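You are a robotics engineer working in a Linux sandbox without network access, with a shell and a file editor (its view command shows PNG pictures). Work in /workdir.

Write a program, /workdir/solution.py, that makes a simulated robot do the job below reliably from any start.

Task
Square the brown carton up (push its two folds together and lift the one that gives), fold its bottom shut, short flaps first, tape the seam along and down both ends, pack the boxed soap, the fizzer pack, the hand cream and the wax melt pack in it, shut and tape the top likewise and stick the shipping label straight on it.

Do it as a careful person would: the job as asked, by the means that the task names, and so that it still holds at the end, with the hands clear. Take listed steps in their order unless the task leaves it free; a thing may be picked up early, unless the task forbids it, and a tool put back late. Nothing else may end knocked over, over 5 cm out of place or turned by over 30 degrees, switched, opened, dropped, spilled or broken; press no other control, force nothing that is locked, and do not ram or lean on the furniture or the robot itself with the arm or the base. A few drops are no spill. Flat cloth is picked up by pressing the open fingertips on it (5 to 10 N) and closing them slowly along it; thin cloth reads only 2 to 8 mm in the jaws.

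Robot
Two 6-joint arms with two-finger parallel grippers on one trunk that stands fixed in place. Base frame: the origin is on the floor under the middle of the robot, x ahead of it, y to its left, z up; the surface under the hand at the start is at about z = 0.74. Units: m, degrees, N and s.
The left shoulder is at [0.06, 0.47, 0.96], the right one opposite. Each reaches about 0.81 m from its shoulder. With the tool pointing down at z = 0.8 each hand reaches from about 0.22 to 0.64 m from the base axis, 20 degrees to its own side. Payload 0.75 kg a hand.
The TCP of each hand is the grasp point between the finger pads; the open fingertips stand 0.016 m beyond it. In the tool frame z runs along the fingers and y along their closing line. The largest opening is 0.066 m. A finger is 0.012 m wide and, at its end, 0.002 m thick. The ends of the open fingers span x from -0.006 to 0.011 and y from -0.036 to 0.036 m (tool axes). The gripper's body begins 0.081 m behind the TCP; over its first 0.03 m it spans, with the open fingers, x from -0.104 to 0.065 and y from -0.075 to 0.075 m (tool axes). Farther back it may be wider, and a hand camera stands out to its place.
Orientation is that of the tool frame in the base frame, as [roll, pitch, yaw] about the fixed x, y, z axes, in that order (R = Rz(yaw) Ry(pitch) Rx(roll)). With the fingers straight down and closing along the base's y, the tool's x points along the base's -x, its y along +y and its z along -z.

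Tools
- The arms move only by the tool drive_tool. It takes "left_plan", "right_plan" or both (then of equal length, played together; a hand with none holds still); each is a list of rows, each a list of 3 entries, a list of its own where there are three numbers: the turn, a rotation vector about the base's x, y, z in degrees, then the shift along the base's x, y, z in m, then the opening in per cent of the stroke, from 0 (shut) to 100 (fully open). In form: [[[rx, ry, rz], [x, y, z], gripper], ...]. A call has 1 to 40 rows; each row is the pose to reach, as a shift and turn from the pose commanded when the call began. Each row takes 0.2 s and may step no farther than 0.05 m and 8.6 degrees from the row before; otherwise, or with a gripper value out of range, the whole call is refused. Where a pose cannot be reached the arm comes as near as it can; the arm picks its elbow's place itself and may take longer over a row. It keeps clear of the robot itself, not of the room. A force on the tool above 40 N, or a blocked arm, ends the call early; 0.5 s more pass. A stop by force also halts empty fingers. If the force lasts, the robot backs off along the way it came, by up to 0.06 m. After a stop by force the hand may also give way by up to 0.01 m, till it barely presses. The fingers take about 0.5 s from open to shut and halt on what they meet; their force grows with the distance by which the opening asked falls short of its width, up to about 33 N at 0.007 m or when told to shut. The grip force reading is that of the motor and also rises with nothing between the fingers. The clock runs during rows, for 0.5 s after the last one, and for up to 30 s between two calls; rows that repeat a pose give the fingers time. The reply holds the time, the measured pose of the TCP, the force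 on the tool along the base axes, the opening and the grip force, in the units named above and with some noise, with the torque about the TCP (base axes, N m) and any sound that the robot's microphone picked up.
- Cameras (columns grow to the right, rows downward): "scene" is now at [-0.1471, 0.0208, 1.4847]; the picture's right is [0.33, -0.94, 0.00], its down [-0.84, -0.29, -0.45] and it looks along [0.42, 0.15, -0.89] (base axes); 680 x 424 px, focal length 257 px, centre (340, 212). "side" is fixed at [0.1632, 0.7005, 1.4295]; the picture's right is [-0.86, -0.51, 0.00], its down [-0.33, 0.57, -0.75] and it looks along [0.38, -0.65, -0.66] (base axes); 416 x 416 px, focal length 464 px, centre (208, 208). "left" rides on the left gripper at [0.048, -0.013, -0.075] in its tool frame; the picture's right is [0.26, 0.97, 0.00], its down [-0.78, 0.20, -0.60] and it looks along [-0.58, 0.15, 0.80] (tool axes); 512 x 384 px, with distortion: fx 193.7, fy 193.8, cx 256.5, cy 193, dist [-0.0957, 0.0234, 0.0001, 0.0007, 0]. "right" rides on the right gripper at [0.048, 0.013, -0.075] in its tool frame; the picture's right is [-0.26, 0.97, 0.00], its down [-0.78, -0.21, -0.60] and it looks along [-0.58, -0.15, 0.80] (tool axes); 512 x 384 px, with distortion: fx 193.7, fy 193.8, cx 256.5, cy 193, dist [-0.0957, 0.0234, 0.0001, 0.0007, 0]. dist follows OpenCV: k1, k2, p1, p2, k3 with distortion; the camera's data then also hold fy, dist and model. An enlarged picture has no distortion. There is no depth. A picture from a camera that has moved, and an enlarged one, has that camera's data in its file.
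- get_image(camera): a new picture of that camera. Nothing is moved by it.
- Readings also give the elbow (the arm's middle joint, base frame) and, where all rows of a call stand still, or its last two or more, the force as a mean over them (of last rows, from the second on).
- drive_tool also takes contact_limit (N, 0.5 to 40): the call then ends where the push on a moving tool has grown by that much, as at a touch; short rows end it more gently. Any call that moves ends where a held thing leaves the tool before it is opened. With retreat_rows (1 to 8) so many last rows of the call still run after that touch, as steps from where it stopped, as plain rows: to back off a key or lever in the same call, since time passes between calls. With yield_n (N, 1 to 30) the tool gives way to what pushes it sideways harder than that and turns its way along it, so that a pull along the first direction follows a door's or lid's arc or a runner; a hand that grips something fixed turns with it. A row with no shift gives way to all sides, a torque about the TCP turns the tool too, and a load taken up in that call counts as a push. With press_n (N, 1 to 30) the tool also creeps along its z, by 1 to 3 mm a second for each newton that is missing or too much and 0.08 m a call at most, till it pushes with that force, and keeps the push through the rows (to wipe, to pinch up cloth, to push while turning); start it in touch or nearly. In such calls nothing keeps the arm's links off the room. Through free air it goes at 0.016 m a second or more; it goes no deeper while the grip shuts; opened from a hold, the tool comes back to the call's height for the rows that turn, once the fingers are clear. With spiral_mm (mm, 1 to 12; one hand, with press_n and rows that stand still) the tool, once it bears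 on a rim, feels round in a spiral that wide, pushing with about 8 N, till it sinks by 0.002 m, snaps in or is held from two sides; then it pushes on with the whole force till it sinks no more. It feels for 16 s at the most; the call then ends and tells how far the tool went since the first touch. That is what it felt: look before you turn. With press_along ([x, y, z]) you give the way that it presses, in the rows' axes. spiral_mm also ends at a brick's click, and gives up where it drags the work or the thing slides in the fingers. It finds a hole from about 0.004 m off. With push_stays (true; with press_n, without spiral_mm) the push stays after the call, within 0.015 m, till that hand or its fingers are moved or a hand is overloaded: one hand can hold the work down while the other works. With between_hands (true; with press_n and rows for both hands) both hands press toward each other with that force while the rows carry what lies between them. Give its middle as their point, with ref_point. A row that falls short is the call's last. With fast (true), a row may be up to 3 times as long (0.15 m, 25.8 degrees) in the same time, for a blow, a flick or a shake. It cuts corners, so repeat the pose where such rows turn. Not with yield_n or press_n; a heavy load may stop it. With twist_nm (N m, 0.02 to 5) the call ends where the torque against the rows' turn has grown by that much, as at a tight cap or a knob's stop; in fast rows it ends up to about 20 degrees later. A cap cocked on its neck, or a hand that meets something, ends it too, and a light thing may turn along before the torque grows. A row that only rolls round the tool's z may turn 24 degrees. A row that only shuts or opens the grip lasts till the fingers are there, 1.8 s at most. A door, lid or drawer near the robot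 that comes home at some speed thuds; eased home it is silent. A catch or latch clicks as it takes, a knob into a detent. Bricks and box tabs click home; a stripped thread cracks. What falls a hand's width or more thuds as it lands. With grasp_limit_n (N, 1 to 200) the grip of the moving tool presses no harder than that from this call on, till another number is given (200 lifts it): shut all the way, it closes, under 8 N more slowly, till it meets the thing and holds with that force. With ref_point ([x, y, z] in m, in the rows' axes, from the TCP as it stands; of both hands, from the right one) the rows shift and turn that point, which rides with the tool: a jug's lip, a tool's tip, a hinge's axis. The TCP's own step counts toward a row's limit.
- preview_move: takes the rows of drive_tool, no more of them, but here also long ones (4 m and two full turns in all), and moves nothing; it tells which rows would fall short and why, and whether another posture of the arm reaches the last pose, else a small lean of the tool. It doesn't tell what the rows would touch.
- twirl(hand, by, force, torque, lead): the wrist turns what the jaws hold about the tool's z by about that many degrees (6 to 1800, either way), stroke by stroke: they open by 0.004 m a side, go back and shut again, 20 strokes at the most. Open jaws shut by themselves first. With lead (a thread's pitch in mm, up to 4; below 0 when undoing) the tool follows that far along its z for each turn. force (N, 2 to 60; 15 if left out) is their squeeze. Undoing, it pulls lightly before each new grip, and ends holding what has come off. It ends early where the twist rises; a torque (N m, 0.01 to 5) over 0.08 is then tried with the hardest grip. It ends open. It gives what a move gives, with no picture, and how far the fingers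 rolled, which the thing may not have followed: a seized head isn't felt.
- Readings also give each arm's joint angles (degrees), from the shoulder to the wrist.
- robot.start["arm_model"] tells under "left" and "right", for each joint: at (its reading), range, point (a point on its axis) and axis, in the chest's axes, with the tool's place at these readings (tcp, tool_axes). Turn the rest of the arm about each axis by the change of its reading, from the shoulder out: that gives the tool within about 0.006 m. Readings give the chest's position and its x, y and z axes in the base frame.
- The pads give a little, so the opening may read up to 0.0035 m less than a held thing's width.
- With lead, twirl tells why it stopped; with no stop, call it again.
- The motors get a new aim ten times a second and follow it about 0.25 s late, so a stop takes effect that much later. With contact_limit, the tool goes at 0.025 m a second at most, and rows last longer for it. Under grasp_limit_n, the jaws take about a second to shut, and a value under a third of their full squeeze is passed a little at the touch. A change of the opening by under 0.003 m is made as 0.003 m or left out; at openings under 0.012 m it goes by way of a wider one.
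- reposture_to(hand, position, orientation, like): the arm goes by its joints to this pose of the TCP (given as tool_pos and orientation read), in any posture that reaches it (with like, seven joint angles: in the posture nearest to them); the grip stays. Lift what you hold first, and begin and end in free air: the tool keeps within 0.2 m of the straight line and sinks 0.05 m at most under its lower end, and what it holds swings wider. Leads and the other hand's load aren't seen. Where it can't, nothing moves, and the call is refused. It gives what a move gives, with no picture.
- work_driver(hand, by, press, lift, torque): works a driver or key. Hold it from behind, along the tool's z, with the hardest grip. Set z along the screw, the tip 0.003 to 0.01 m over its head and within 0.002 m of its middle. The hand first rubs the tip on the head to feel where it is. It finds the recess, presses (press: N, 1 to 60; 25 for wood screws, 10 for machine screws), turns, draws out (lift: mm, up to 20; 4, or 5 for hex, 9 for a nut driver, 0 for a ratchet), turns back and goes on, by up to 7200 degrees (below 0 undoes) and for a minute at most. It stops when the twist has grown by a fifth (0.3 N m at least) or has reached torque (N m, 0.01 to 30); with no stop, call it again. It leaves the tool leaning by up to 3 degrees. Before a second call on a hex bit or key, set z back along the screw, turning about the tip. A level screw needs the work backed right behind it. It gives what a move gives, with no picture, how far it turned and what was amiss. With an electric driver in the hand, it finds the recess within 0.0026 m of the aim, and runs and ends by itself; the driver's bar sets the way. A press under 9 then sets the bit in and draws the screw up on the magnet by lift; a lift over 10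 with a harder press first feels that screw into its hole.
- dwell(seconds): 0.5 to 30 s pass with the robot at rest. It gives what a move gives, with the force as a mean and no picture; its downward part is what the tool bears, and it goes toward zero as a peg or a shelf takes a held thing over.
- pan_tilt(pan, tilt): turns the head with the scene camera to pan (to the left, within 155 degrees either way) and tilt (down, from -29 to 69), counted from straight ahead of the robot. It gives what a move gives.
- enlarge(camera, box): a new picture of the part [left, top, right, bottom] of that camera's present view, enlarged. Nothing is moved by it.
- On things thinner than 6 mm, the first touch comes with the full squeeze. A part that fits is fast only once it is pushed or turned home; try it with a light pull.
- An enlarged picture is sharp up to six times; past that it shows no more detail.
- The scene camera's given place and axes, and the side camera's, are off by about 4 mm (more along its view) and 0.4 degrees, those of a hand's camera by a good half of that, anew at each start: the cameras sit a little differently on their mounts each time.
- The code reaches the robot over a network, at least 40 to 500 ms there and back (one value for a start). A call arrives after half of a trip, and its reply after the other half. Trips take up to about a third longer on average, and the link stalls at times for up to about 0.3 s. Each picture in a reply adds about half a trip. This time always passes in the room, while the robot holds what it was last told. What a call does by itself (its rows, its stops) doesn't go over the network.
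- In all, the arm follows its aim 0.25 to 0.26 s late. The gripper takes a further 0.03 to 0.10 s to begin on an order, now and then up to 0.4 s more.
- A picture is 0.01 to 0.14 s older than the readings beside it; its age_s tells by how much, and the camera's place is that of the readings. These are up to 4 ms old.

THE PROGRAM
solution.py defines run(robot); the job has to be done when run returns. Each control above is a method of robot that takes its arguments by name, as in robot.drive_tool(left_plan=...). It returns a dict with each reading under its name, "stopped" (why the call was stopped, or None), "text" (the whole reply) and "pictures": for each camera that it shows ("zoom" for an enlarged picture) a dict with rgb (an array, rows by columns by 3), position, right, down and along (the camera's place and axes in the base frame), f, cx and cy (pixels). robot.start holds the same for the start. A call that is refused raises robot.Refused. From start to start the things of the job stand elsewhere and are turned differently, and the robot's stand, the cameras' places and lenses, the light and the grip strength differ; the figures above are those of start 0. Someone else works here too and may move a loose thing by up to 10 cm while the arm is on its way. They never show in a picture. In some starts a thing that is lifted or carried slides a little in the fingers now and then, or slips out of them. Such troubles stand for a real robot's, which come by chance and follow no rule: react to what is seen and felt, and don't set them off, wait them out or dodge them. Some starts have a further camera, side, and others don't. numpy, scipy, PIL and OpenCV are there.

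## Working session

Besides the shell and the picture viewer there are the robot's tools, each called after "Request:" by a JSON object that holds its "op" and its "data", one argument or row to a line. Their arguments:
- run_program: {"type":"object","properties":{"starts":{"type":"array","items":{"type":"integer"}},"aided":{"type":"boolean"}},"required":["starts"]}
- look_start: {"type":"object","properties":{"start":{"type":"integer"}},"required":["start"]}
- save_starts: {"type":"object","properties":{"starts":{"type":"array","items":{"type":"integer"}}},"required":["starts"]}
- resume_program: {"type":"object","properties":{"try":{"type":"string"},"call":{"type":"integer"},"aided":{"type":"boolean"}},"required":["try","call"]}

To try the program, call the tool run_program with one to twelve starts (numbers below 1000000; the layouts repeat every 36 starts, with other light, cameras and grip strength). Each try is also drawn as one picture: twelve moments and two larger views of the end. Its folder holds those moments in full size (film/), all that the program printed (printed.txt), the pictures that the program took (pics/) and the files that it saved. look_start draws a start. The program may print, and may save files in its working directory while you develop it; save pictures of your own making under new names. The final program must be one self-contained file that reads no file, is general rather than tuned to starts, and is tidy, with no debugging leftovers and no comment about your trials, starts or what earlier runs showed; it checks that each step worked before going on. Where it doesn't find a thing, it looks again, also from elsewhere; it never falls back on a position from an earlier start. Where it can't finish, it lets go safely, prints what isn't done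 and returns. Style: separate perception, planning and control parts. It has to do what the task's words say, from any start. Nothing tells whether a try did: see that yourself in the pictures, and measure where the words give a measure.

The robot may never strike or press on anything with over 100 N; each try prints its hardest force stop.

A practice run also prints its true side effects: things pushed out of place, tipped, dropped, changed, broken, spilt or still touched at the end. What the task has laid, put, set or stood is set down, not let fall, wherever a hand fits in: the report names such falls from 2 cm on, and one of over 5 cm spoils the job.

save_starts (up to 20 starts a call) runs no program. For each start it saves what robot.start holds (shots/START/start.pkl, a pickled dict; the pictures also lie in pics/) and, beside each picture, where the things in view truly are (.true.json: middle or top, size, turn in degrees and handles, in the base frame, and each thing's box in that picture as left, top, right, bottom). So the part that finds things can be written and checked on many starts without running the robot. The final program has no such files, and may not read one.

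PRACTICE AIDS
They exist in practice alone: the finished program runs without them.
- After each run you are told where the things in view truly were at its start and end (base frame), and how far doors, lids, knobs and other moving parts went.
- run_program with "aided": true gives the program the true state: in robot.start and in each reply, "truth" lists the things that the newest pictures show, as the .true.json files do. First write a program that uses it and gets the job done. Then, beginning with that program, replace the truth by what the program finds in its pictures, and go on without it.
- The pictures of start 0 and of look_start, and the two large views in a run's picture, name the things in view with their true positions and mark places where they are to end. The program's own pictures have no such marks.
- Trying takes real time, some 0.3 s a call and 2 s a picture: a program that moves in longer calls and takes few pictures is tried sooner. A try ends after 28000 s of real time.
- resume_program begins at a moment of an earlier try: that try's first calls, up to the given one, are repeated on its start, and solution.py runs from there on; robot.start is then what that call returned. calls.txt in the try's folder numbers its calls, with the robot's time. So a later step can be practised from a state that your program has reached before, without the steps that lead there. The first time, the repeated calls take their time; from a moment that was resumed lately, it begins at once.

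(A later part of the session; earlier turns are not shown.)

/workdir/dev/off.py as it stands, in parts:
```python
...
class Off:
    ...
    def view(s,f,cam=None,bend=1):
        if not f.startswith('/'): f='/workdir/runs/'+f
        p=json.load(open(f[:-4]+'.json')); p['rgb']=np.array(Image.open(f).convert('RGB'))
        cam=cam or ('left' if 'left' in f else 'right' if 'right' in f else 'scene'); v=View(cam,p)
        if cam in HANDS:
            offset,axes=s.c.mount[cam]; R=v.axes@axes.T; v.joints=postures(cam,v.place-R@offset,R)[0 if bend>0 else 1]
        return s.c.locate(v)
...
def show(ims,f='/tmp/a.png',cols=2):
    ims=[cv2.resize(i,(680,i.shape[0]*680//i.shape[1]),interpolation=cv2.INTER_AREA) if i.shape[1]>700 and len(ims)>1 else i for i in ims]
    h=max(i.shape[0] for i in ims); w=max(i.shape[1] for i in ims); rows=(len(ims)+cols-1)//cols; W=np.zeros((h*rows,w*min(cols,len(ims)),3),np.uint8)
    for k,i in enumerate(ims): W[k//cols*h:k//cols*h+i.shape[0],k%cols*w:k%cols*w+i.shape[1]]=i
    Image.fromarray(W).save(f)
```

```bash
cd /workdir; sed -n 130,420p src/job.py
```

```text
        return lift

    def open_carton(self, floors):
        """Push the folds together and lift the right one."""
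        flat, most = self.carton, min(18 + 4 * self.attempt, 26)
        for stage in ([(2, 12, self.meet_folds(floors))], [(10, 12, 0.003)], [(10, most, 0.003)], [(20, most, 0.004)], [(30, 14, 0.004)],
                      [(45, 11, 0.004)], [(60, 9, 0.004), (70, 8, 0.004), (80, 8, 0.004)]):
            self.move_rows([opening(flat, floors, *row) for row in stage], step=0.005, hold=2)
            if norm(self.lag("right")) > 0.025:
                raise Failure("the fold did not give")
        seen = self.inspect_carton(opened(flat, 80), flat, shears=np.arange(2, 100, 3), roam=False)
        if seen.shear < 65:
            raise Failure("the carton has not opened")
        left = seen.axes[:, 0]
        self.things["carton"] = seen.shifted((lower_crease(flat, 1) - lower_crease(seen, 1)) @ left * left, 0)

    def overfold(self, floors):
        """Bend the creases past square, so that the carton stays open."""
        tube = tube_from(self.carton)
        left = tube.axes[:, 0]
        self.move("left", [left_stop(self.carton, floors["left"] + 0.002, 0.005), left_stop(self.carton, floors["left"] + 0.009, 0.005)], step=0.004)
        self.move_rows([{"left": left_stop(tube, floors["left"] + 0.009, push=-4 * left),
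                         "right": right_fold(tube, 80, CARD, push=4 * left - 3 * Z)}], step=0.008, hold=2)
        self.move("right", [overfolding(tube, 82)], step=0.004)
        self.things["carton"] = tube
        self.withdraw("left", 0.015 * left + 0.02 * Z)
        self.park("left")
        self.move("right", [overfolding(tube, angle) for angle in range(84, 136, 3)], step=0.006, hold=10)
        self.move("right", [right_fold(tube, angle, CARD + up) for angle, up in ((130, 0), (120, 0.001), (110, 0.002), (100, 0.004))], step=0.006)
        self.withdraw("right", 0.03 * Z - 0.015 * left)
        if not 70 < self.inspect_carton(tube.changed(shear=85), shears=np.arange(20, 125, 3)).shear < 110:
            raise Failure("the carton does not stay open")

    # ---- turning over

    def stand_up(self, shut):
        """Roll the lying carton onto its far end, by the flap on top of the near one."""
        self.park("left")
        if self.attempt and self.stands():
            return
        self.review()
        standing = checked(plan_standing(self.bench, shut), "stand the carton up")
        lying = self.approach("carton", lambda carton: {"right": raised(rolling(carton, standing, 0, -0.006, 0.045, 100), 0.06 * Z)})
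        self.turning = standing, lying
        self.move("right", [rolling(lying, standing, 0, -0.006, 0.045, 100)])
        self.settle("right")
        self.move("right", [rolling(lying, standing, 0, -0.006, 0, 100)], step=0.01)
        self.move("right", [rolling(lying, standing, 0, -0.006)], hold=4)
        self.robot.say("pinch", self.arms.width("right"))
        self.move("right", [rolling(lying, standing, angle, min(0.018, angle / 800)) for angle in range(5, 91, 5)])
        self.move("right", [rolling(lying, standing, 90, 0.003)], step=0.004)
        self.robot.say("pinch", self.arms.width("right"))
        self.move("right", [rolling(lying, standing, 90, 0.003, 0, 50)], hold=3)
        self.move("right", [rolling(lying, standing, 90, 0, 0.06, 50)])
        if not self.stands():
            raise Failure("the carton still lies on its side")

    def stands(self):
        """Whether the carton, which was to be turned, stands on an end."""
        return self.inspect_carton(*self.turning or [self.carton], shears=np.arange(60, 121, 3)).axes[2, 2] > 0.7

    def lay_down(self):
        """Take the carton between the hands and tip it onto its side."""
        if self.attempt and not self.stands():
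            return
        self.review()
        lying = checked(plan_lying(self.bench), "lay the carton down")
        self.track("carton")
        standing = self.carton
        self.turning = standing, lying
        self.go_to_row({hand: raised(waypoint, 0.03 * Z) for hand, waypoint in squeezing(standing, 0.03).items()}, WRIST_BEND)
        self.move_rows([squeezing(standing, 0.015)], step=0.01)
        self.settle(*HANDS)
        self.move_rows([squeezing(standing), squeezing(standing, 0, 9)], step=0.005, hold=2)

        def carry(carried, angle, clear=0.015):
            return squeezing(tipped(standing, lying, carried, angle, clear), 0, 9)

        self.move_rows([carry(0, 0)], step=0.004, hold=0)
        self.move_rows([carry(part, 0) for part in np.linspace(0.1, 1, 10)] + [carry(1, angle) for angle in range(5, 91, 5)])
        self.move_rows([carry(1, 90, 0)], step=0.004)
        down = tipped(standing, lying, 1, 90, 0)
        self.move_rows([squeezing(down), squeezing(down, 0.02)], step=0.006)
        self.move_rows([{hand: raised(waypoint, 0.08 * Z) for hand, waypoint in squeezing(down, 0.025).items()}])
        if self.stands():
            raise Failure("the carton still stands")

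    # ---- flaps

    def fold_flaps(self):
        if self.attempt:
            for walls, angles in ((LONG_WALLS, np.arange(-90, 92, 3)), (SHORT_WALLS, np.arange(0, 130, 3))):
                self.inspect_carton(self.carton, walls=walls, angles=angles)
        if self.carton.flaps[1, :2].min() < 84 and self.carton.flaps[1, 2:].max() < 15:
            self.fold_short_flaps()
        self.fold_long_flaps()

    def fold_short_flaps(self):
        """Bend the short flaps in past level and hold them there, till they stay down."""
        most = np.full(2, 145.0)
        for enough in (85, 84, 80):
            carton = self.approach("carton", lambda carton: short_flaps(carton, 0, 0, 0.04, 0.11))
            begin = int(max(0, carton.flaps[1, :2].min() - 10))
            self.move_rows([short_flaps(carton, angle, off=0.015) for angle in (*range(0, begin, 20), begin)])
            self.settle(*HANDS)
            self.move_rows([short_flaps(carton, np.minimum(angle, most), np.interp(angle, [0, 40], [1, 4]))
                            for angle in np.arange(begin, most.max() + 5, 5)], step=0.006, hold=2)
            self.wait(20)
            self.move_rows([short_flaps(carton, angle) for angle in range(140, 74, -10)]
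                           + [short_flaps(carton, 75, off=0.06), short_flaps(carton, 20, 0, 0.06, 0.12)], step=0.01)
            rest = self.inspect_carton(carton.changed(90).folded(85, carton.flaps[1, 2]), walls=SHORT_WALLS,
                                       angles=np.arange(0, 130, 3), hands=HANDS).flaps[1, :2]
            if rest.min() >= enough:
                return
            most = np.minimum(most + np.clip(90 - rest, 0, 7), 155)
        raise Failure("the short flaps do not stay down")

    def fold_long_flaps(self):
        begin = int(min(0, self.carton.flaps[1, 2:].min()))
        shift = plan_long_fold(self.carton, begin, self.bench.solids("carton")) * self.carton.axes[:, 0]
        carton = self.approach("carton", lambda carton: round_long_flaps(carton.shifted(shift, 0), begin)[0]).shifted(shift, 0)
        self.move_rows(round_long_flaps(carton, begin)[1:])
        self.settle(*HANDS)
        for angles in (range(begin, 41, 5), range(45, 91, 5)):
            self.move_rows([long_flaps(carton, angle, np.interp(angle - begin, [0, 30], [1, 3]) + np.interp(angle, [-30, 30], [0, 3]))
                            for angle in angles], step=0.005)
            self.robot.say("lag", [self.lag(h) for h in HANDS])
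            if max(norm(self.lag(hand)) for hand in HANDS) > 0.022:
                raise Failure("the long flaps jam on the short ones")
        self.wait(10)
        self.move_rows([long_flaps(carton, angle) for angle in range(85, 29, -10)] + [long_flaps(carton, 30, 0, 0.04, 0.1)], step=0.008)
        if self.inspect_carton(self.carton.folded(90, 48), walls=LONG_WALLS, angles=np.arange(-70, 92, 3)).flaps[1, 2:].min() < 35:
            raise Failure("the long flaps spring back too far")

    def spread_flaps(self):
        """Bend the long top flaps outward, out of the way of the packing hand."""
        carton = self.approach("carton", lambda carton: spreading(carton, 0, 0, 0.012, 0.12))
        self.move_rows([spreading(carton, 0, off=0.012)])
        self.settle(*HANDS)
        self.move_rows([spreading(carton, angle, np.interp(angle, [0, 30], [1, 5])) for angle in range(0, 106, 5)], step=0.005)
        self.wait(3)
        self.move_rows([spreading(carton, angle) for angle in range(95, 29, -10)] + [spreading(carton, 30, 0, 0.02, 0.12)], step=0.008)
        self.things["carton"] = carton.folded(0, -58)
        self.park("right")
        if self.inspect_carton(self.carton, walls=LONG_WALLS, angles=np.arange(-100, 40, 3)).flaps[1, 2:].max() > -35:
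            raise Failure("the long flaps are still in the way")

    # ---- taping

    def tape_seam(self):
        self.park("right")
        if self.attempt:
            self.inspect_carton(self.carton.folded(90, 48), self.carton.folded(90, 90))
            if self.carton.flaps[1, 2] > 85 and not self.held["left"] and self.is_taped():
                return
        if not self.held["left"]:
            self.take_gun()
        self.run_tape()
        self.put_back("left")
        if not self.is_taped():
            raise Failure("the tape does not cover the seam and both ends")

    def take_gun(self):
        """Take the gun by its handle, dragging it within reach first."""
        self.review()
        self.track("gun")
        if is_propped(self.things["gun"]):
            self.free_gun()
        for enough in (0.004, 0.003, 0.001, 0.0, 0.0):
            option, room = plan_gun(gun_options(self.bench, may_drag=False), self.carton)
            if room < enough:
                self.shift_gun(checked(plan_gun(gun_options(self.bench), self.carton), "take the tape gun")[0])
                continue
            tool, tilt, _ = option
            self.go("left", raised(gun_grasp(tool, tilt), 0.05 * Z))
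            self.settle("left")
            if self.track("gun", "left") < STAYED:
                break
        else:
            raise Failure("the tape gun cannot be brought within reach")
        tool = self.things["gun"]
        grasp = gun_grasp(tool, tilt)
        self.move("left", [grasp], step=0.006, hold=2)
        self.move("left", [gun_grasp(tool, tilt, 0)], hold=5, grasp_limit_n=14)
        self.robot.say("gun width", self.arms.width("left"), "tilt", tilt)
        self.feel_gun()
        self.pick_up("left", "gun", usual_hold(), grasp)
        self.hold_gun(usual_hold())
        self.move("left", [raised(grasp, (0.012 + 0.2 * sind(GUN_SWIVEL - tilt)) * Z, 0)], step=0.005, hold=2)
        self.move("left", [(None,)], hold=3, grasp_limit_n=200)
        self.move("left", [raised(grasp, 0.16 * Z, 0)], step=0.01, hold=3)
        self.check_gun()

    def free_gun(self):
        """Draw the gun off what it has fallen on."""
        tool = self.things["gun"]
        level = gun(np.r_[tool.place[:2], GUN_HEIGHT], rot_z(tool.yaw))
        self.park("left")
        self.drag("gun", on_roll, level.shifted(0.12 * level.axes[:, 0], 0), 10, "right")
        self.review()

    def fetch_gun(self):
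        """Bring the gun's knob within the right hand's reach: draw the gun by its roll, or push the end of its handle."""
        tool = self.things["gun"]
        way, room = plan_gun_push(tool, self.bench.solids("gun"))
        if beyond_knob_reach(tool) < 0.043 or room < LEAST_ROOM:
            self.park("left")
            self.drag("gun", on_roll, nearer("right", tool, beyond_knob_reach(tool) + 0.015), 10, "right")
            return
        self.park("right")
        tool = self.approach("gun", lambda tool: {"left": behind_handle(tool, 0.015, 0.05)})
        self.move("left", [behind_handle(tool, 0.015), behind_handle(tool, 0, force=3), behind_handle(tool, -way, force=3)], step=0.007)
        self.move("left", [behind_handle(tool, 0.012 - way), behind_handle(tool, 0.012 - way, 0.05)], step=0.01)
        self.things["gun"] = tool.shifted(way * tool.axes[:, 0], 0)
        self.track("gun")

    def shift_gun(self, goal):
        """Pinch the knob on the gun's hub with the right hand, and drag the gun to a goal."""
        def plan(tool):
            return plan_stance(tool, goal, self.bench.solids("gun"))

        for _ in range(3):
            if beyond_knob_reach(self.things["gun"]) > 0.004:
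                self.fetch_gun()
        self.park("left")
        stance = checked(plan(self.things["gun"]), "drag the tape gun")
        tool = self.approach("gun", lambda tool: {"right": at_knob(tool, stance, 0.03, opening=75)})
        offset = roll_offset(self.glance("right"), tool)
        self.robot.say("roll offset", offset * 1000)
        tool = tool.shifted(offset, 0)
        self.move("right", [at_knob(tool, stance, 0.01, opening=75)], step=0.007)
        self.settle("right")
        self.move("right", [at_knob(tool, stance, 0, -4 * Z, 75)], step=0.005, hold=2)
        self.move("right", [at_knob(tool, stance, 0, -3 * Z)], hold=5, grasp_limit_n=30)
        if abs(self.arms.width("right") - KNOB_WIDTH) > 0.005:
            raise Slipped("the tape gun's knob is not between the fingers")
        self.pull(lambda pose, *row: {"right": at_knob(pose, stance, *row)}, tool, goal.shifted(offset, 0), 3)
        self.move("right", [(self.arms.pose("right")[0], None, None, 0 * Z), (None, None, 75)], hold=3)
        self.withdraw("right", 0.04 * Z)
        self.things["gun"] = goal
        self.track("gun", "right")
        self.park("right")

    def hold_gun(self, held):
        self.held["left"] = "gun", held
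        self.arms.load["left"], self.arms.point["left"] = (GUN_WEIGHT, held.at(GUN_MASS_CENTRE)), held.at(ROLLER)

    def feel_gun(self):
        if not 0.015 < self.arms.width("left") < 0.03:
            raise Failure("the tape gun's handle is not between the fingers")

    def check_gun(self):
        self.feel_gun()
        self.check_hold("left", self.glance("left"), np.outer((-5, -2.5, 0, 2.5, 5), Z))
        self.hold_gun(self.held["left"][1])
        t = in_hand(Thing([], np.zeros(3), np.eye(3)), self.held["left"][1].place, self.held["left"][1].axes)  # dev
        self.robot.say("tcp in gun", t.place * 1000, "swivel", np.degrees(np.arctan2(t.axes[0, 2], -t.axes[2, 2])))

    def run_tape(self):
        """Hold the flaps down with the right hand and run the gun up the near wall, along the seam and down the far wall."""
        carton = self.carton

        def stroke(*rows, step=0.003, swing=2):
            """Tells where the roller has got to, from the seam's middle."""
            self.move("left", [taping(carton, self.held["left"][1], *row) for row in rows], step=step, swing=swing, hold=2)
            self.feel_gun()
            r = (self.carried("left").at(ROLLER) - seam_middle(carton)) @ carton.axes
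            self.robot.say("roller", (r * 1000).round(), "F", self.arms.force("left"))
            return r

        def hold(*rows, step):
            self.move("right", [holding_shut(carton, *row) for row in rows], step=step, hold=2)

        self.go("left", taping(carton, self.held["left"][1], 0, 0.08, 85, aside=0.2))
        carton = self.approach("carton", lambda carton: {"right": holding_shut(carton, 0.07, 0.075)})
        hold((0.07, 0.036, 2), (0.07, 0.002, 8), step=0.004)
        hold(*[(0.07, 0.002, 8, twist) for twist in range(5, HOLDING_TWIST + 1, 5)], (0.07, 0.002, 16, HOLDING_TWIST), step=0.03)
        carton = self.inspect_carton(carton.folded(90, 90), roam=False)
        stroke((-0.08, 0.075, 90, (0, 0), 0, 0.16), (-0.145, 0.055, 90, (0, 0), 0, 0.05), (-0.145, 0.025, 90), (-0.145, -0.05, 90), step=0.015, swing=4)
        self.settle("left")
        self.check_gun()
        wall = HALF_LENGTH + ROLLER_RADIUS
        stroke((-wall, -0.057, 90), (-wall, -0.057, 90, (9, 0)), (-wall, -0.002, 90, (9, 1)))
        for up in np.arange(0.013, 0.03, 0.004):
            if stroke((-wall, up, 90, (9, 1)))[2] > 0.009:
                if stroke((-0.112, up + 0.002, 90, (5, -1)), (-0.1, 0.015, 90, (3, -8)), (-0.085, 0.015, 90, (2, -11)))[0] > -0.096:
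                    break
        else:
            raise Failure("the tape gun's roller does not get over the carton's edge")
        stroke((-0.065, 0.015, 90, (2, -11)))
        hold(*[(0.07, up, 0, HOLDING_TWIST) for up in (0.004, 0.024)], (0.07, 0.054, 0, 45, -0.12), (-0.03, 0.084, 0, 30, -0.17), step=0.01)
```

```bash
cd /workdir; grep -n "seek carton\|tape \[\|roller\|TROUBLE\|SAVED" runs/109_start33/dev.log | cut -c1-190 | sed -n 1,140p
```

```text
3:[46]  seek carton (0.359,0.092,0.746 y97.6) sh2 fl[0, 0, 0, 0] | true [0.345, 0.172, 0.742] y-82.0 t0
18:[54] SAVED s1
35:[97] TROUBLE Traceback (most recent call last):
49:[104]  seek carton (0.333,0.129,0.747 y88.7) sh3 fl[0, 0, 0, 0] | true [0.328, 0.21, 0.746] y-91.0 t2
70:[159] TROUBLE Traceback (most recent call last):
84:[166]  seek carton (0.329,0.099,0.747 y89.8) sh3 fl[0, 0, 0, 0] | true [0.324, 0.18, 0.742] y-90.0 t0
104:[218]  seek carton (0.341,0.195,0.815 y88.5) sh72 fl[0, 0, 0, 0] | true [0.329, 0.193, 0.743] y-91.0 t1 babf=-1 lebf=-1 lew=83 ribf=1 riw=83
108:[228]  seek carton (0.336,0.094,0.818 y88.7) sh89 fl[0, 0, 0, 0] | true [0.333, 0.101, 0.742] y-91.0 t0 babf=-1 frbf=1 lew=89 ribf=1 riw=89
109:[228] SAVED s2
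124:[244]  seek carton (0.339,0.055,0.866 y44.6) sh92 fl[0, 0, 0, 0] | true [0.282, 0.117, 0.866] y-135.0 t90 frbf=1 lebf=-1 lew=88 ribf=1 riw=88
125:[244] SAVED s3
131:[256]  seek carton (0.337,0.052,0.866 y43.7) sh90 fl[91, 87, 0, 0] | true [0.28, 0.115, 0.866] y-136.0 t90 frbf=1 lebf=89 lew=88 ribf=88 riw=88
137:[266]  seek carton (0.335,0.052,0.866 y43.0) sh90 fl[90, 90, 53, 54] | true [0.282, 0.115, 0.866] y-137.0 t90 babf=53 batf=1 frbf=53 lebf=89 lew=89 ribf=88 riw=89
138:[266] SAVED s4
164:[306]  seek carton (0.333,0.049,0.866 y42.6) sh90 fl[90, 90, 90, 90] | true [0.276, 0.11, 0.866] y-137.0 t90 babf=90 batf=1 frbf=90 lebf=90 lew=92 ribf=90
165:[307] roller [-145.    0.  -49.] F [ 1.8 -8.7 -2.4]
170:[309] roller [-93. -11.   7.] F [-4.1  4.2 -6. ]
171:[310] roller [-73. -13.  20.] F [-1.2  8.  -8.5]
173:[311] roller [-79.   0.  12.] F [ 0.2 -6.9  7.4]
175:[312] roller [-61.   1.  12.] F [ 1.3 -6.1  7.3]
179:[316] roller [94.  5. -0.] F [-4.8  0.9 -0.9]
181:[317]  seek carton (0.337,0.052,0.866 y42.8) sh90 fl[90, 90, 90, 90] | true [0.276, 0.109, 0.866] y-137.0 t90 babf=90 frbf=90 lebf=90 lew=92 ribf=90 riw=92
183:[320] roller [140.   2.   8.] F [-7.3  1.2 -6.2]
185:[321] roller [113.   1.  -4.] F [ 5.3  4.4 -6.8]
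187:[322] roller [113.   2. -40.] F [ 5.5  4.5 -0.9]
189:[323] roller [112.  -1. -41.] F [11.   4.8 -3.7]
190:[324] roller [182.   2.  66.] F [-9.8  1.3 -7.9]
193:[335] tape [1. 1. 1.]
194:[335] SAVED s5
207:[353]  seek carton (0.330,0.133,0.818 y100.2) sh88 fl[90, 90, 90, 90] | true [0.329, 0.136, 0.895] y-79.0 t180 babf=90 frbf=90 frtf=1 lebf=90 lew=92 riw=92
208:[353] SAVED s6
223:[371]  seek carton (0.333,0.056,0.793 y45.5) sh92 fl[0, 0, 0, 0] | true [0.383, 0.007, 0.792] y-134.0 t90 batf=-1 frbf=90 lew=92 ribf=90 riw=92
224:[371] SAVED s7
230:[383]  seek carton (0.329,0.063,0.793 y49.9) sh92 fl[0, 0, -57, -60] | true [0.384, 0.017, 0.792] y-130.0 t90 babf=90 batf=-56 frtf=-62 lebf=90 lew=92 riw=92
231:[383] SAVED s8
319:[509] SAVED s9
324:[522]  seek carton (0.326,0.067,0.793 y50.1) sh90 fl[88, 87, -57, -57] | true [0.38, 0.021, 0.792] y-129.0 t90 batf=-56 frtf=-62 lebf=90 letf=86 lew=92 ribf=90 ritf=87 riw=92
330:[534]  seek carton (0.323,0.070,0.793 y48.3) sh90 fl[90, 90, 50, 48] | true [0.376, 0.022, 0.792] y-131.0 t90 babf=90 batf=50 frbf=90 frtf=46 lebf=90 letf=88 lew=92 ritf=88
331:[534] SAVED s10
346:[552]  seek carton (0.321,0.067,0.793 y48.6) sh90 fl[90, 90, 90, 90] | true [0.376, 0.022, 0.792] y-131.0 t90 babf=90 batf=90 frtf=90 lebf=90 letf=90 lew=92 ritf=90
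347:[553] roller [-147.   -1.  -44.] F [ 0.6 -0.6 -1.4]
352:[558] roller [-101.   -2.  -10.] F [-2.8 -2.6 -7.3]
353:[559] roller [-93.  -7.   9.] F [-1.1 -0.8 -6.4]
355:[560] roller [-88.   5.  10.] F [ 0.2 -4.4  6.4]
357:[561] roller [-71.   6.  10.] F [-0.4 -4.6  8.3]
361:[565] roller [81.  9. -3.] F [-5.2  0.2 -2. ]
363:[566]  seek carton (0.321,0.067,0.793 y48.6) sh90 fl[90, 90, 90, 90] | true [0.376, 0.022, 0.792] y-131.0 t90 batf=90 frbf=90 frtf=90 letf=90 lew=92 ritf=90 riw=92
365:[569] roller [130.   2.   7.] F [-6.5 -0.4 -3.7]
367:[570] roller [112.  -1.  -5.] F [ 7.4  6.1 -5.1]
369:[571] roller [110.   0. -42.] F [ 6.7  7.4 -1.1]
371:[572] roller [109.  -6. -39.] F [10.3  6.2 -0.6]
372:[573] roller [170.   1.  62.] F [-6.   0.1 -6.6]
375:[584] tape [0.036 1.    1.   ]
376:[584] TROUBLE Traceback (most recent call last):
385:[591]  seek carton (0.322,0.068,0.793 y48.6) sh90 fl[90, 90, 90, 90] | true [0.376, 0.023, 0.792] y-131.0 t90
388:[594] tape [0.036 1.    1.   ]
401:[613]  seek carton (0.321,0.067,0.793 y48.6) sh90 fl[90, 90, 90, 90] | true [0.376, 0.022, 0.792] y-131.0 t90 babf=90 batf=90 frtf=90 lebf=90 letf=90 lew=92 ritf=90
402:[614] roller [-147.   -1.  -45.] F [-0.4 -2.  -1.4]
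407:[619] roller [-100.   -3.  -11.] F [-1.5 -3.6 -7.6]
408:[620] roller [-93.  -8.   9.] F [-1.9 -1.3 -5.4]
409:[621] roller [-82.  -9.  14.] F [-0.3  1.8 -7.4]
411:[622] roller [-85.   3.  10.] F [-1.4 -2.7  7.6]
413:[623] roller [-68.   4.   9.] F [-1.6 -6.   8.5]
417:[627] roller [84.  7. -3.] F [-4.6  0.  -0.9]
419:[628]  seek carton (0.321,0.067,0.793 y48.6) sh90 fl[90, 90, 90, 90] | true [0.376, 0.022, 0.792] y-131.0 t90 batf=90 frbf=90 frtf=90 letf=90 lew=92 ritf=90 riw=92
421:[631] roller [134.   1.   6.] F [-5.3 -0.1 -4.3]
423:[632] roller [113.  -3.  -7.] F [ 8.1  5.  -5.1]
425:[633] roller [112.   0. -44.] F [ 6.2  6.3 -2. ]
427:[634] roller [111.  -5. -41.] F [10.5  6.2 -2.5]
428:[635] roller [174.  -0.  61.] F [-5.6  0.3 -6.7]
431:[646] tape [0.036 1.    1.   ]
432:[646] TROUBLE Traceback (most recent call last):
441:[653]  seek carton (0.322,0.068,0.793 y48.6) sh90 fl[90, 90, 90, 90] | true [0.376, 0.023, 0.792] y-131.0 t90
444:[656] tape [0.036 1.    1.   ]
457:[675]  seek carton (0.322,0.068,0.793 y48.6) sh90 fl[90, 90, 90, 90] | true [0.376, 0.022, 0.792] y-131.0 t90 babf=90 batf=90 frtf=90 lebf=90 letf=90 lew=92 ritf=90
458:[676] roller [-147.   -0.  -44.] F [-0.3 -1.2 -1.9]
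463:[681] roller [-101.   -3.   -9.] F [-2.8 -3.3 -7.6]
464:[682] roller [-93.  -8.  11.] F [-0.6 -1.8 -5.3]
466:[683] roller [-86.   3.  10.] F [-0.1 -6.   8.3]
468:[684] roller [-68.   3.  10.] F [-0.2 -4.4  9. ]
472:[688] roller [84.  5. -0.] F [-2.   0.  -0.6]
474:[689]  seek carton (0.322,0.068,0.793 y48.6) sh90 fl[90, 90, 90, 90] | true [0.376, 0.022, 0.792] y-131.0 t90 batf=90 frbf=90 frtf=90 letf=90 lew=92 ritf=90 riw=92
476:[692] roller [133.  -0.   8.] F [-6.3 -0.6 -3.2]
478:[693] roller [113.  -3.  -3.] F [ 5.6  6.4 -4.5]
480:[694] roller [111.  -1. -42.] F [ 5.9  6.8 -1.7]
482:[695] roller [109.  -7. -39.] F [10.6  5.5 -2.7]
483:[696] roller [172.  -1.  62.] F [-6.9  0.7 -4.9]
486:[707] tape [0. 1. 1.]
487:[707] TROUBLE Traceback (most recent call last):
496:[714]  seek carton (0.322,0.068,0.793 y48.6) sh90 fl[90, 90, 90, 90] | true [0.377, 0.023, 0.792] y-131.0 t90
499:[717] tape [0. 1. 1.]
512:[738]  seek carton (0.322,0.067,0.793 y48.6) sh90 fl[90, 90, 90, 90] | true [0.376, 0.022, 0.792] y-131.0 t90 babf=90 batf=90 frtf=90 lebf=90 letf=90 lew=92 ritf=90
513:[739] roller [-145.   -2.  -46.] F [ 0.  -1.9 -1.5]
518:[744] roller [-101.   -3.   -8.] F [-0.9 -4.7 -5.5]
519:[745] roller [-94.  -6.   8.] F [-1.3 -1.5 -6.3]
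520:[746] roller [-86.  -8.  12.] F [-1.   0.6 -6.5]
522:[747] roller [-87.   4.  10.] F [ 0.7 -5.8  7.5]
524:[748] roller [-69.   4.  10.] F [-0.1 -5.4  8.8]
528:[752] roller [83.  7. -0.] F [-4.6 -0.6 -1.8]
530:[753]  seek carton (0.322,0.067,0.793 y48.6) sh90 fl[90, 90, 90, 90] | true [0.376, 0.022, 0.792] y-131.0 t90 batf=90 frbf=90 frtf=90 letf=90 lew=92 ritf=90 riw=92
532:[756] roller [134.  -0.   9.] F [-6.3  0.  -3.5]
534:[757] roller [115.  -4.  -5.] F [ 5.2  5.6 -5.6]
536:[758] roller [114.  -3. -41.] F [ 8.3  7.7 -0.9]
538:[759] roller [113.  -6. -42.] F [ 9.7  7.8 -4.7]
539:[760] roller [173.  -1.  62.] F [-5.5 -0.2 -5.5]
542:[771] tape [0.036 1.    1.   ]
543:[771] TROUBLE Traceback (most recent call last):
552:[777] SAVED failed
```

```bash
cd /workdir; sed -n 420,628p src/job.py
```

```text
        hold(*[(0.07, up, 0, HOLDING_TWIST) for up in (0.004, 0.024)], (0.07, 0.054, 0, 45, -0.12), (-0.03, 0.084, 0, 30, -0.17), step=0.01)
        stroke((0, 0.015, 65, (2, -10)), (0.08, 0.015, 40, (2, -9)))
        with contextlib.suppress(Failure):
            carton = self.inspect_carton(carton, roam=False)
        hold((-0.06, 0.034), step=0.03)
        hold((-0.06, 0.002, 16), step=0.005)
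        stroke((0.1, 0.015, 27, (2, -8), -1), (0.12, 0.015, 27, (1, -5), -1), (0.14, 0.011, 28, (0, -1)))
        for depth in (-0.014, -0.025):
            if stroke((0.143, depth, 30), (wall, depth, 31, (-3, -1)), (wall, depth + 0.003, 33, (-7, -1), 1))[0] > wall - 0.022:
                break
            stroke((0.143, 0.015, 28))
        stroke((wall, -0.052, 33, (-8, -2), 1))
        stroke((wall, -0.052, 45, (-7, -1), 1), (wall, -0.052, 58, (-6, 0), 1))
        stroke((0.16, -0.047, 58, (0, 0), 1), (0.2, 0.055, 58, (0, 0), 1), step=0.006)
        self.withdraw("right", 0.05 * Z)
        self.park("right")

    def is_taped(self):
        carton = self.carton
        far_wall = carton.at(np.array([HALF_LENGTH, 0, 0.03]))
        sights = [self.look_from("left", far_wall, carton.axes[:, 0]), self.look(carton.place, 0.4)]
        carton = self.things["carton"] = find_carton(sights[1:], self.round_about("carton"), [carton]) or carton
        cover = tape_cover(sights, carton)
        self.robot.say("tape", cover)
        return not (cover < 0.7).any()

    def return_gun(self):
        self.track("gun")
        home = nearer("right", self.gun_home, beyond_knob_reach(self.gun_home))
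        for _ in range(2):
            if gap(self.things["gun"], home) > 0.025:
                self.shift_gun(home)
        if gap(self.things["gun"], self.gun_home) > 0.06:
            raise Failure("the tape gun is not back in its place")

    # ---- packing

    def pack_all(self):
        self.park("right")
        self.review()
        self.packed |= {name for name in PACKS if name in self.things and self.carton.solids()[-1].distance(self.things[name].place) < 0}
        if self.held["left"]:
            self.place_pack(self.held["left"][0])
        for name in sorted(set(PACKS) - self.packed, key=lambda name: norm(self.things[name].place - shoulder("left"))):
            self.take_pack(name)
            self.place_pack(name)
        self.draw_in()
        for name in PACKS:
            del self.things[name]

    def take_pack(self, name):
        def plan(item):
            return plan_pack_grasp(item, self.bench.solids(name, "board"))

        if plan(self.things[name])[1] < 0.003:
            goal = checked(plan_pack_drag(self.things[name], self.bench.solids(name, "board")), f"pull the {name} nearer")
            self.drag(name, dragging, goal, 4, "left")
        item = self.approach(name, lambda item: {"left": drawn_up(checked(plan(item), f"take the {name}")[0], 0.04)}, "left")
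        grasp, held = checked(plan(item), f"take the {name}")
        self.move("left", [drawn_up(grasp, 0.022)], step=0.008)
        self.settle("left")
        self.move("left", [grasp], step=0.005)
        if self.lag("left")[2] < -0.009:
            raise Failure(f"the fingers have come down on the {name}")
        self.move("left", [raised(grasp, 0 * Z, 0)], hold=6, grasp_limit_n=12)
        self.robot.say("pack width", self.arms.width("left"))
        self.feel_pack(name, held)
        self.pick_up("left", name, held, grasp)
        self.move("left", [raised(grasp, 0.05 * Z, 0)], step=0.012)

    def feel_pack(self, name, held):
        if abs(self.arms.width("left") - gripped_width(held)) > 0.009:
            raise Failure(f"the {name} is not between the fingers")

    def place_pack(self, name):
        def plan():
            packed = all_blocks(self.things[other] for other in self.packed)
            way, item = checked(plan_pack_place(name, self.held["left"][1], self.carton, packed), f"put the {name} in")
            return [raised(waypoint, 0 * Z, 0) for waypoint in way], item, way

        for _ in range(4):
            self.go("left", plan()[0][0])
            self.settle("left")
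            self.feel_pack(name, self.held["left"][1])
            self.check_hold("left", self.glance("left"), (0 * Z, 9 * X, -9 * X, 9 * Z, -9 * Z), lasting=True)
            if self.track("carton") < STAYED:
                break
        way_in, item, way_out = plan()
        self.move("left", way_in[:-1], step=0.015)
        if self.set_down("left", way_in[-1]) > 0.007:  # it has come down on its neighbour
            aside = 0.008 * np.sign(PACK_PLACES[name][0]) * self.carton.axes[:, 0]
            self.move("left", [raised(way_in[-1], 0.03 * Z), raised(way_in[-1], 0.03 * Z + aside)], step=0.004)
            self.set_down("left", raised(way_in[-1], aside))
        self.move("left", [(None, None, way_out[-1][2], 0 * Z)], hold=3)
        self.give_up("left", item)
        self.move("left", way_out[-2::-1], step=0.015)
        self.find_packed(name, item)
        self.packed.add(name)

    def find_packed(self, name, guess):
        sights = [self.glance("left"), self.look(self.carton.place, 0.4)]
        found = best_fit([search(sights, guess, 0.03, 30, self.round_about(name))], 0.4)
        self.things[name] = found or guess
        if found is None:
            raise Failure(f"the {name} is not seen in the carton")
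        self.robot.say("packed off", (found.place - guess.place) @ self.carton.axes * 1000, "at", (found.place - self.carton.place) @ self.carton.axes * 1000)

    def draw_in(self):
        """Slide the tallest pack toward the carton's middle, so that the short flap can swing down past it."""
        for _ in range(3):
            carton, item = self.carton, self.things[TALLEST]
            way = TALLEST_PLACE - (item.place - carton.place) @ carton.axes[:, 0]
            if way < 0.005:
                return
            pressing, goal = functools.partial(drawing_in, carton), item.shifted((way + 0.002) * carton.axes[:, 0], 0)
            self.go_to_row(pressing(item, 0.17))
            self.move_rows([pressing(item, 0.06), pressing(item, 0.01)], step=0.015, hold=0)
            self.pull(pressing, item, goal, 4)
            self.move_rows([pressing(goal, height) for height in (0.002, 0.06, 0.17)], step=0.015)
            self.move("left", [(None, None, 80)], hold=3)
            self.track("carton")
            self.find_packed(TALLEST, goal)

    # ---- the label

    def stick_label(self):
        self.park("left")
        self.track("carton")
        if not self.held["right"]:
            self.make_room_for_label()
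            self.take_label()
        self.lay_label()
        self.park(*HANDS)
        stuck = best_fit([search([self.look(self.things["label"].place, 0.3)], self.things["label"], 0.04, 30)], THING_SEEN)
        self.robot.say("label", stuck and ((stuck.place - self.things["label"].place) @ self.carton.axes * 1000, stuck.yaw - self.carton.yaw))
        if stuck is None or abs(wrap(stuck.yaw - self.carton.yaw, 180)) > 6:
            raise Spoilt("the label does not lie straight on the carton")

    def make_room_for_label(self):
        for _ in range(2):
            goal = checked(plan_labelling(self.bench), "lay the label on")
            if gap(goal, self.carton) > 0.001:
                self.drag("carton", dragging, goal, 7)
                self.park("left")

    def take_label(self):
        """Pinch the label's overhanging corner and peel it off the feeder."""
        def plan(sheet):
            return checked(plan_label_pinch(sheet, self.carton, self.bench.solids("carton", "label")), "take the label", -0.003)

        def hovering(sheet):
            held, peel = plan(sheet)
            return {"right": label_pinch(sheet, held, 70, 0.035, peel)}

        sheet = self.approach("label", hovering, "right")
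        held, peel = plan(sheet)
        pinch = label_pinch(sheet, held, 70, 0, peel)
        self.move("right", [raised(pinch, -0.004 * Z)], step=0.005)
        self.settle("right")
        self.move("right", [raised(pinch, 0 * Z, 0)], hold=4, grasp_limit_n=200)
        self.pick_up("right", "label", held, pinch)
        self.move("right", [raised(pinch, 0.02 * Z, 0)], step=0.003)
        self.move("right", [raised(label_pinch(sheet, held), 0.085 * Z)], step=0.004)

    def lay_label(self):
        """Lower the label till its free end lies on the carton, press that on, slip the fingers out and press the rest."""
        def plan():
            return checked(plan_label_place(self.held["right"][1], self.carton, self.bench.solids("carton")), "lay the label on")

        def pinching(*row):
            return label_laying(goal, self.held["right"][1], *row)

        def press(*places):
            self.move("left", [label_pressing(goal, along, *row) for along in places
                               for row in ((0.015,), (0.003,), (0, 8), (0, 8), (0.003,), (0.015,))][:-2], step=0.005, hold=2)

        for _ in range(4):
            goal = plan()
            self.go("right", pinching(0.065))
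            self.settle("right")
            slid = self.check_hold("right", self.look(self.carried("right").place, 0.25))
            self.robot.say("label slid", slid)
            if max(slid, self.track("carton")) < 0.008:
                break
        goal = plan()
        self.move("right", [pinching(0.06), pinching(0.025), pinching(0.009)], step=0.003)
        away = [pinching(0.013, 20), pinching(0.013, 20, LABEL_SLIP), pinching(0.05, 20, LABEL_SLIP + 0.005), pinching(0.07, 20, 0.1)]
        self.give_up("right", goal)
        self.go("left", label_pressing(goal, 0.038, 0.06))
        self.settle("left")
        press(0.042, 0.015)
        self.move("right", away[:1], hold=3)
        self.move("right", away[1:2], step=0.003)
        self.move("right", away[2:], step=0.01)
        self.withdraw("left", 0.015 * Z)
        press(-0.005, -0.038)
        self.withdraw("left", 0.05 * Z)


def run(robot):
    job = Job(robot)
    steps = job.steps()
    undone = [name for name, _ in steps]
    for name, step in steps:
        if job.carry_out(name, step):
            undone.remove(name)
        elif step != job.return_gun:
            break
    print("Not done: " + "; ".join(undone) + "." if undone else "The carton is packed, taped and labelled.")
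```

```bash
cd /workdir; grep -n "def tape_cover" -A32 src/*.py; sed -n 347,376p runs/109_start33/dev.log | cut -c1-150; sed -n 164,193p runs/109_start33/dev.log | cut -c1-150; ls runs/109_start33/sg | tr '\n' ' '; grep -n "def sg" -A14 dev/v.py; grep -n "def show" -A14 dev/v.py;  grep -n "def over" -A14 dev/v.py
```

```text
src/finding.py:170:def tape_cover(sights, carton):
src/finding.py-171-    """How much of the seam on the near wall, the top and the far wall is more orange than the card beside it; nan where unseen."""
src/finding.py-172-    def orange(sight, points):
src/finding.py-173-        return sight.view.sample(points[None], (sight.tint * cosd(sight.hue - COLOURS["tape"][0])).astype(np.float32))[0]
src/finding.py-174-
src/finding.py-175-    top, end = LONG_HINGE + CARD / 2 + 0.001, LENGTH / 2 + CARD + 0.001
src/finding.py-176-    down, along = top - np.linspace(0.008, 0.034, 14), np.linspace(-0.105, 0.105, 43)
src/finding.py-177-    cover = []
src/finding.py-178-    for x, z in ((-end, down), (along, top), (end, down)):
src/finding.py-179-        seam, beside = (carton.place + np.vstack([np.column_stack(np.broadcast_arrays(x, y, z)) for y in (-aside, aside)]) @ carton.axes.T
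src/finding.py-180-                        for aside in (0.008, 0.045))
src/finding.py-181-        shown = np.array([sight.shown(seam, carton.blocks()) & sight.shown(beside, carton.blocks()) for sight in sights])
src/finding.py-182-        taped = np.array([orange(sight, seam) - orange(sight, beside) > 0.13 for sight in sights])
src/finding.py-183-        cover.append((shown & taped).any(0).sum() / shown.any(0).sum() if shown.any(0).sum() > 8 else np.nan)
src/finding.py-184-    return np.array(cover)
[553] roller [-147.   -1.  -44.] F [ 0.6 -0.6 -1.4]
[557]   fit [0.78 0.61 0.46] (0.187,-0.088,0.899 y97.8)
[557]  hold gun 4
[557] tcp in gun [-89.501 -26.5    -2.789] swivel 53.49011083382011
[558] drive_tool ['heard: rip']
[558] roller [-101.   -2.  -10.] F [-2.8 -2.6 -7.3]
[559] roller [-93.  -7.   9.] F [-1.1 -0.8 -6.4]
[560] drive_tool ['heard: snap, rip']
[560] roller [-88.   5.  10.] F [ 0.2 -4.4  6.4]
[561] drive_tool ['heard: rip']
[561] roller [-71.   6.  10.] F [-0.4 -4.6  8.3]
[563] drive_tool ['heard: rip, rip, rip']
[564] drive_tool ['heard: rip, rip, rip']
[565] drive_tool ['heard: rip']
[565] roller [81.  9. -3.] F [-5.2  0.2 -2. ]
[566]   fit [0.38 0.38] (0.321,0.067,0.793 y48.6) sh90 fl[90, 90, 90, 90]
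[566]  seek carton (0.321,0.067,0.793 y48.6) sh90 fl[90, 90, 90, 90] | true [0.376, 0.022, 0.792] y-131.0 t90 batf=90 frbf=90 frtf=90 letf=90 lew=92 r
[569] drive_tool ['heard: rip, rip']
[569] roller [130.   2.   7.] F [-6.5 -0.4 -3.7]
[570] drive_tool ['heard: rip']
[570] roller [112.  -1.  -5.] F [ 7.4  6.1 -5.1]
[571] drive_tool ['heard: rip, snap, rip']
[571] roller [110.   0. -42.] F [ 6.7  7.4 -1.1]
[572] drive_tool ['heard: snap']
[572] roller [109.  -6. -39.] F [10.3  6.2 -0.6]
[573] roller [170.   1.  62.] F [-6.   0.1 -6.6]
[580]   plan look from nearby 54 
[584]   fit [0.39 0.38] (0.321,0.068,0.793 y48.3) sh90 fl[90, 90, 90, 90]
[584] tape [0.036 1.    1.   ]
[584] TROUBLE Traceback (most recent call last):
[306]  seek carton (0.333,0.049,0.866 y42.6) sh90 fl[90, 90, 90, 90] | true [0.276, 0.11, 0.866] y-137.0 t90 babf=90 batf=1 frbf=90 lebf=90 lew=92 rib
[307] roller [-145.    0.  -49.] F [ 1.8 -8.7 -2.4]
[308]   fit [0.79 0.59 0.42] (0.180,-0.090,0.971 y143.9)
[308]  hold gun 4
[308] tcp in gun [-87.275 -26.5    -2.272] swivel 53.70612514386069
[309] drive_tool ['heard: rip, rip, rip']
[309] roller [-93. -11.   7.] F [-4.1  4.2 -6. ]
[310] roller [-73. -13.  20.] F [-1.2  8.  -8.5]
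[311] drive_tool ['heard: rip']
[311] roller [-79.   0.  12.] F [ 0.2 -6.9  7.4]
[312] drive_tool ['heard: rip']
[312] roller [-61.   1.  12.] F [ 1.3 -6.1  7.3]
[314] drive_tool ['heard: rip, rip, rip']
[315] drive_tool ['heard: rip, rip']
[316] drive_tool ['heard: rip, rip, rip']
[316] roller [94.  5. -0.] F [-4.8  0.9 -0.9]
[317]   fit [0.4  0.39] (0.337,0.052,0.866 y42.8) sh90 fl[90, 90, 90, 90]
[317]  seek carton (0.337,0.052,0.866 y42.8) sh90 fl[90, 90, 90, 90] | true [0.276, 0.109, 0.866] y-137.0 t90 babf=90 frbf=90 lebf=90 lew=92 ribf=90 r
[320] drive_tool ['heard: rip']
[320] roller [140.   2.   8.] F [-7.3  1.2 -6.2]
[321] drive_tool ['heard: rip']
[321] roller [113.   1.  -4.] F [ 5.3  4.4 -6.8]
[322] drive_tool ['heard: rip']
[322] roller [113.   2. -40.] F [ 5.5  4.5 -0.9]
[323] drive_tool ['heard: snap']
[323] roller [112.  -1. -41.] F [11.   4.8 -3.7]
[324] roller [182.   2.  66.] F [-9.8  1.3 -7.9]
[331]   plan look from nearby 65 
[335]   fit [0.34 0.33] (0.336,0.056,0.866 y42.5) sh90 fl[90, 90, 90, 90]
[335] tape [1. 1. 1.]
104.pkl 107.pkl 115.pkl 118.pkl 126.pkl 129.pkl 137.pkl 140.pkl 166.pkl 170.pkl 178.pkl 181.pkl 189.pkl 192.pkl 218.pkl 228.pkl 229.pkl 230.pkl 231.pkl 233.pkl 244.pkl 247.pkl 254.pkl 255.pkl 256.pkl 259.pkl 266.pkl 268.pkl 269.pkl 270.pkl 271.pkl 275.pkl 276.pkl 287.pkl 288.pkl 291.pkl 292.pkl 298.pkl 303.pkl 306.pkl 308.pkl 317.pkl 334.pkl 335.pkl 336.pkl 337.pkl 338.pkl 339.pkl 353.pkl 355.pkl 356.pkl 357.pkl 362.pkl 371.pkl 375.pkl 383.pkl 384.pkl 385.pkl 386.pkl 388.pkl 389.pkl 391.pkl 400.pkl 401.pkl 409.pkl 410.pkl 413.pkl 414.pkl 423.pkl 424.pkl 431.pkl 432.pkl 434.pkl 435.pkl 447.pkl 448.pkl 455.pkl 456.pkl 458.pkl 459.pkl 46.pkl 465.pkl 466.pkl 47.pkl 472.pkl 473.pkl 48.pkl 483.pkl 484.pkl 485.pkl 49.pkl 495.pkl 496.pkl 497.pkl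 50.pkl 507.pkl 508.pkl 509.pkl 51.pkl 512.pkl 52.pkl 520.pkl 521.pkl 522.pkl 525.pkl 53.pkl 534.pkl 536.pkl 537.pkl 539.pkl 54.pkl 540.pkl 546.pkl 549.pkl 552.pkl 557.pkl 566.pkl 58.pkl 583.pkl 584.pkl 591.pkl 593.pkl 594.pkl 595.pkl 596.pkl 600.pkl 601.pkl 607.pkl 610.pkl 613.pkl 618.pkl 628.pkl 645.pkl 646.pkl 653.pkl 655.pkl 656.pkl 657.pkl 658.pkl 66.pkl 662.pkl 663.pkl 669.pkl 672.pkl 675.pkl 680.pkl 689.pkl 70.pkl 706.pkl 707.pkl 714.pkl 716.pkl 717.pkl 718.pkl 719.pkl 725.pkl 726.pkl 732.pkl 735.pkl 738.pkl 743.pkl 753.pkl 770.pkl 771.pkl 78.pkl 81.pkl 6:def sg(run,n):
7-    v,cast,screens,things,held,poses,truth,fresh=pickle.load(open(f'{folder(run)}/sg/{n}.pkl','rb')); v.rgb=cv2.imdecode(v.rgb,1)
8-    cast=np.r_[cast,4.8][:3]; s=Sight(v,cast,screens); s.things,s.held,s.poses,s.truth,s.fresh=things,held,poses,truth,fresh; return s
9-def calls(run): return sorted(int(os.path.basename(f)[:-4]) for f in glob.glob(f'{folder(run)}/sg/*.pkl'))
10-def over(v,things,scale=1,im=None,col=(0,255,0)):
11-    B=all_blocks(things); P=np.vstack([b.edges(.005)[0] for b in B]); vis=~np.any([b.hides(P,v.place) for b in B],0)
12-    return draw(v,P[vis],scale,col,im)
13-def rest(s,*out): return all_blocks(t for n,t in s.things.items() if n not in out+('unknown',))
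14-if __name__=='__main__':
15-    run=sys.argv[1]; ims=[]; C=calls(run)
16-    for a in sys.argv[2:]:
17-        n=int(a.rstrip('p')); s=sg(run,n); later=[c for c in C if c>n+2]; t=sg(run,later[0]) if later else s
18-        T=[x for k,x in t.things.items() if k not in('unknown','board','feeder')]+[x[1].moved(s.poses[h][0]+s.poses[h][1]@x[1].place,s.poses[h][1]@x[1].axes) for h,x in t.held.items() if x and s.held[h]]
19-        ims.append(draw(s.view,np.zeros((1,3))) if a.endswith('p') else over(s.view,T))
20-    show(ims)
10:def over(v,things,scale=1,im=None,col=(0,255,0)):
11-    B=all_blocks(things); P=np.vstack([b.edges(.005)[0] for b in B]); vis=~np.any([b.hides(P,v.place) for b in B],0)
12-    return draw(v,P[vis],scale,col,im)
13-def rest(s,*out): return all_blocks(t for n,t in s.things.items() if n not in out+('unknown',))
14-if __name__=='__main__':
15-    run=sys.argv[1]; ims=[]; C=calls(run)
16-    for a in sys.argv[2:]:
17-        n=int(a.rstrip('p')); s=sg(run,n); later=[c for c in C if c>n+2]; t=sg(run,later[0]) if later else s
18-        T=[x for k,x in t.things.items() if k not in('unknown','board','feeder')]+[x[1].moved(s.poses[h][0]+s.poses[h][1]@x[1].place,s.poses[h][1]@x[1].axes) for h,x in t.held.items() if x and s.held[h]]
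19-        ims.append(draw(s.view,np.zeros((1,3))) if a.endswith('p') else over(s.view,T))
20-    show(ims)
```

```bash
cd /workdir; dev/p <<'E'
a=sg('109_start33',584); b=sg('109_start33',771); c=sg('109_start33',335); d=sg('109_start33',583)
print(a.view.rgb.shape)
show([s.view.rgb for s in (a,b,c,d)],cols=2)
E
```

```text
(424, 680, 3)
```

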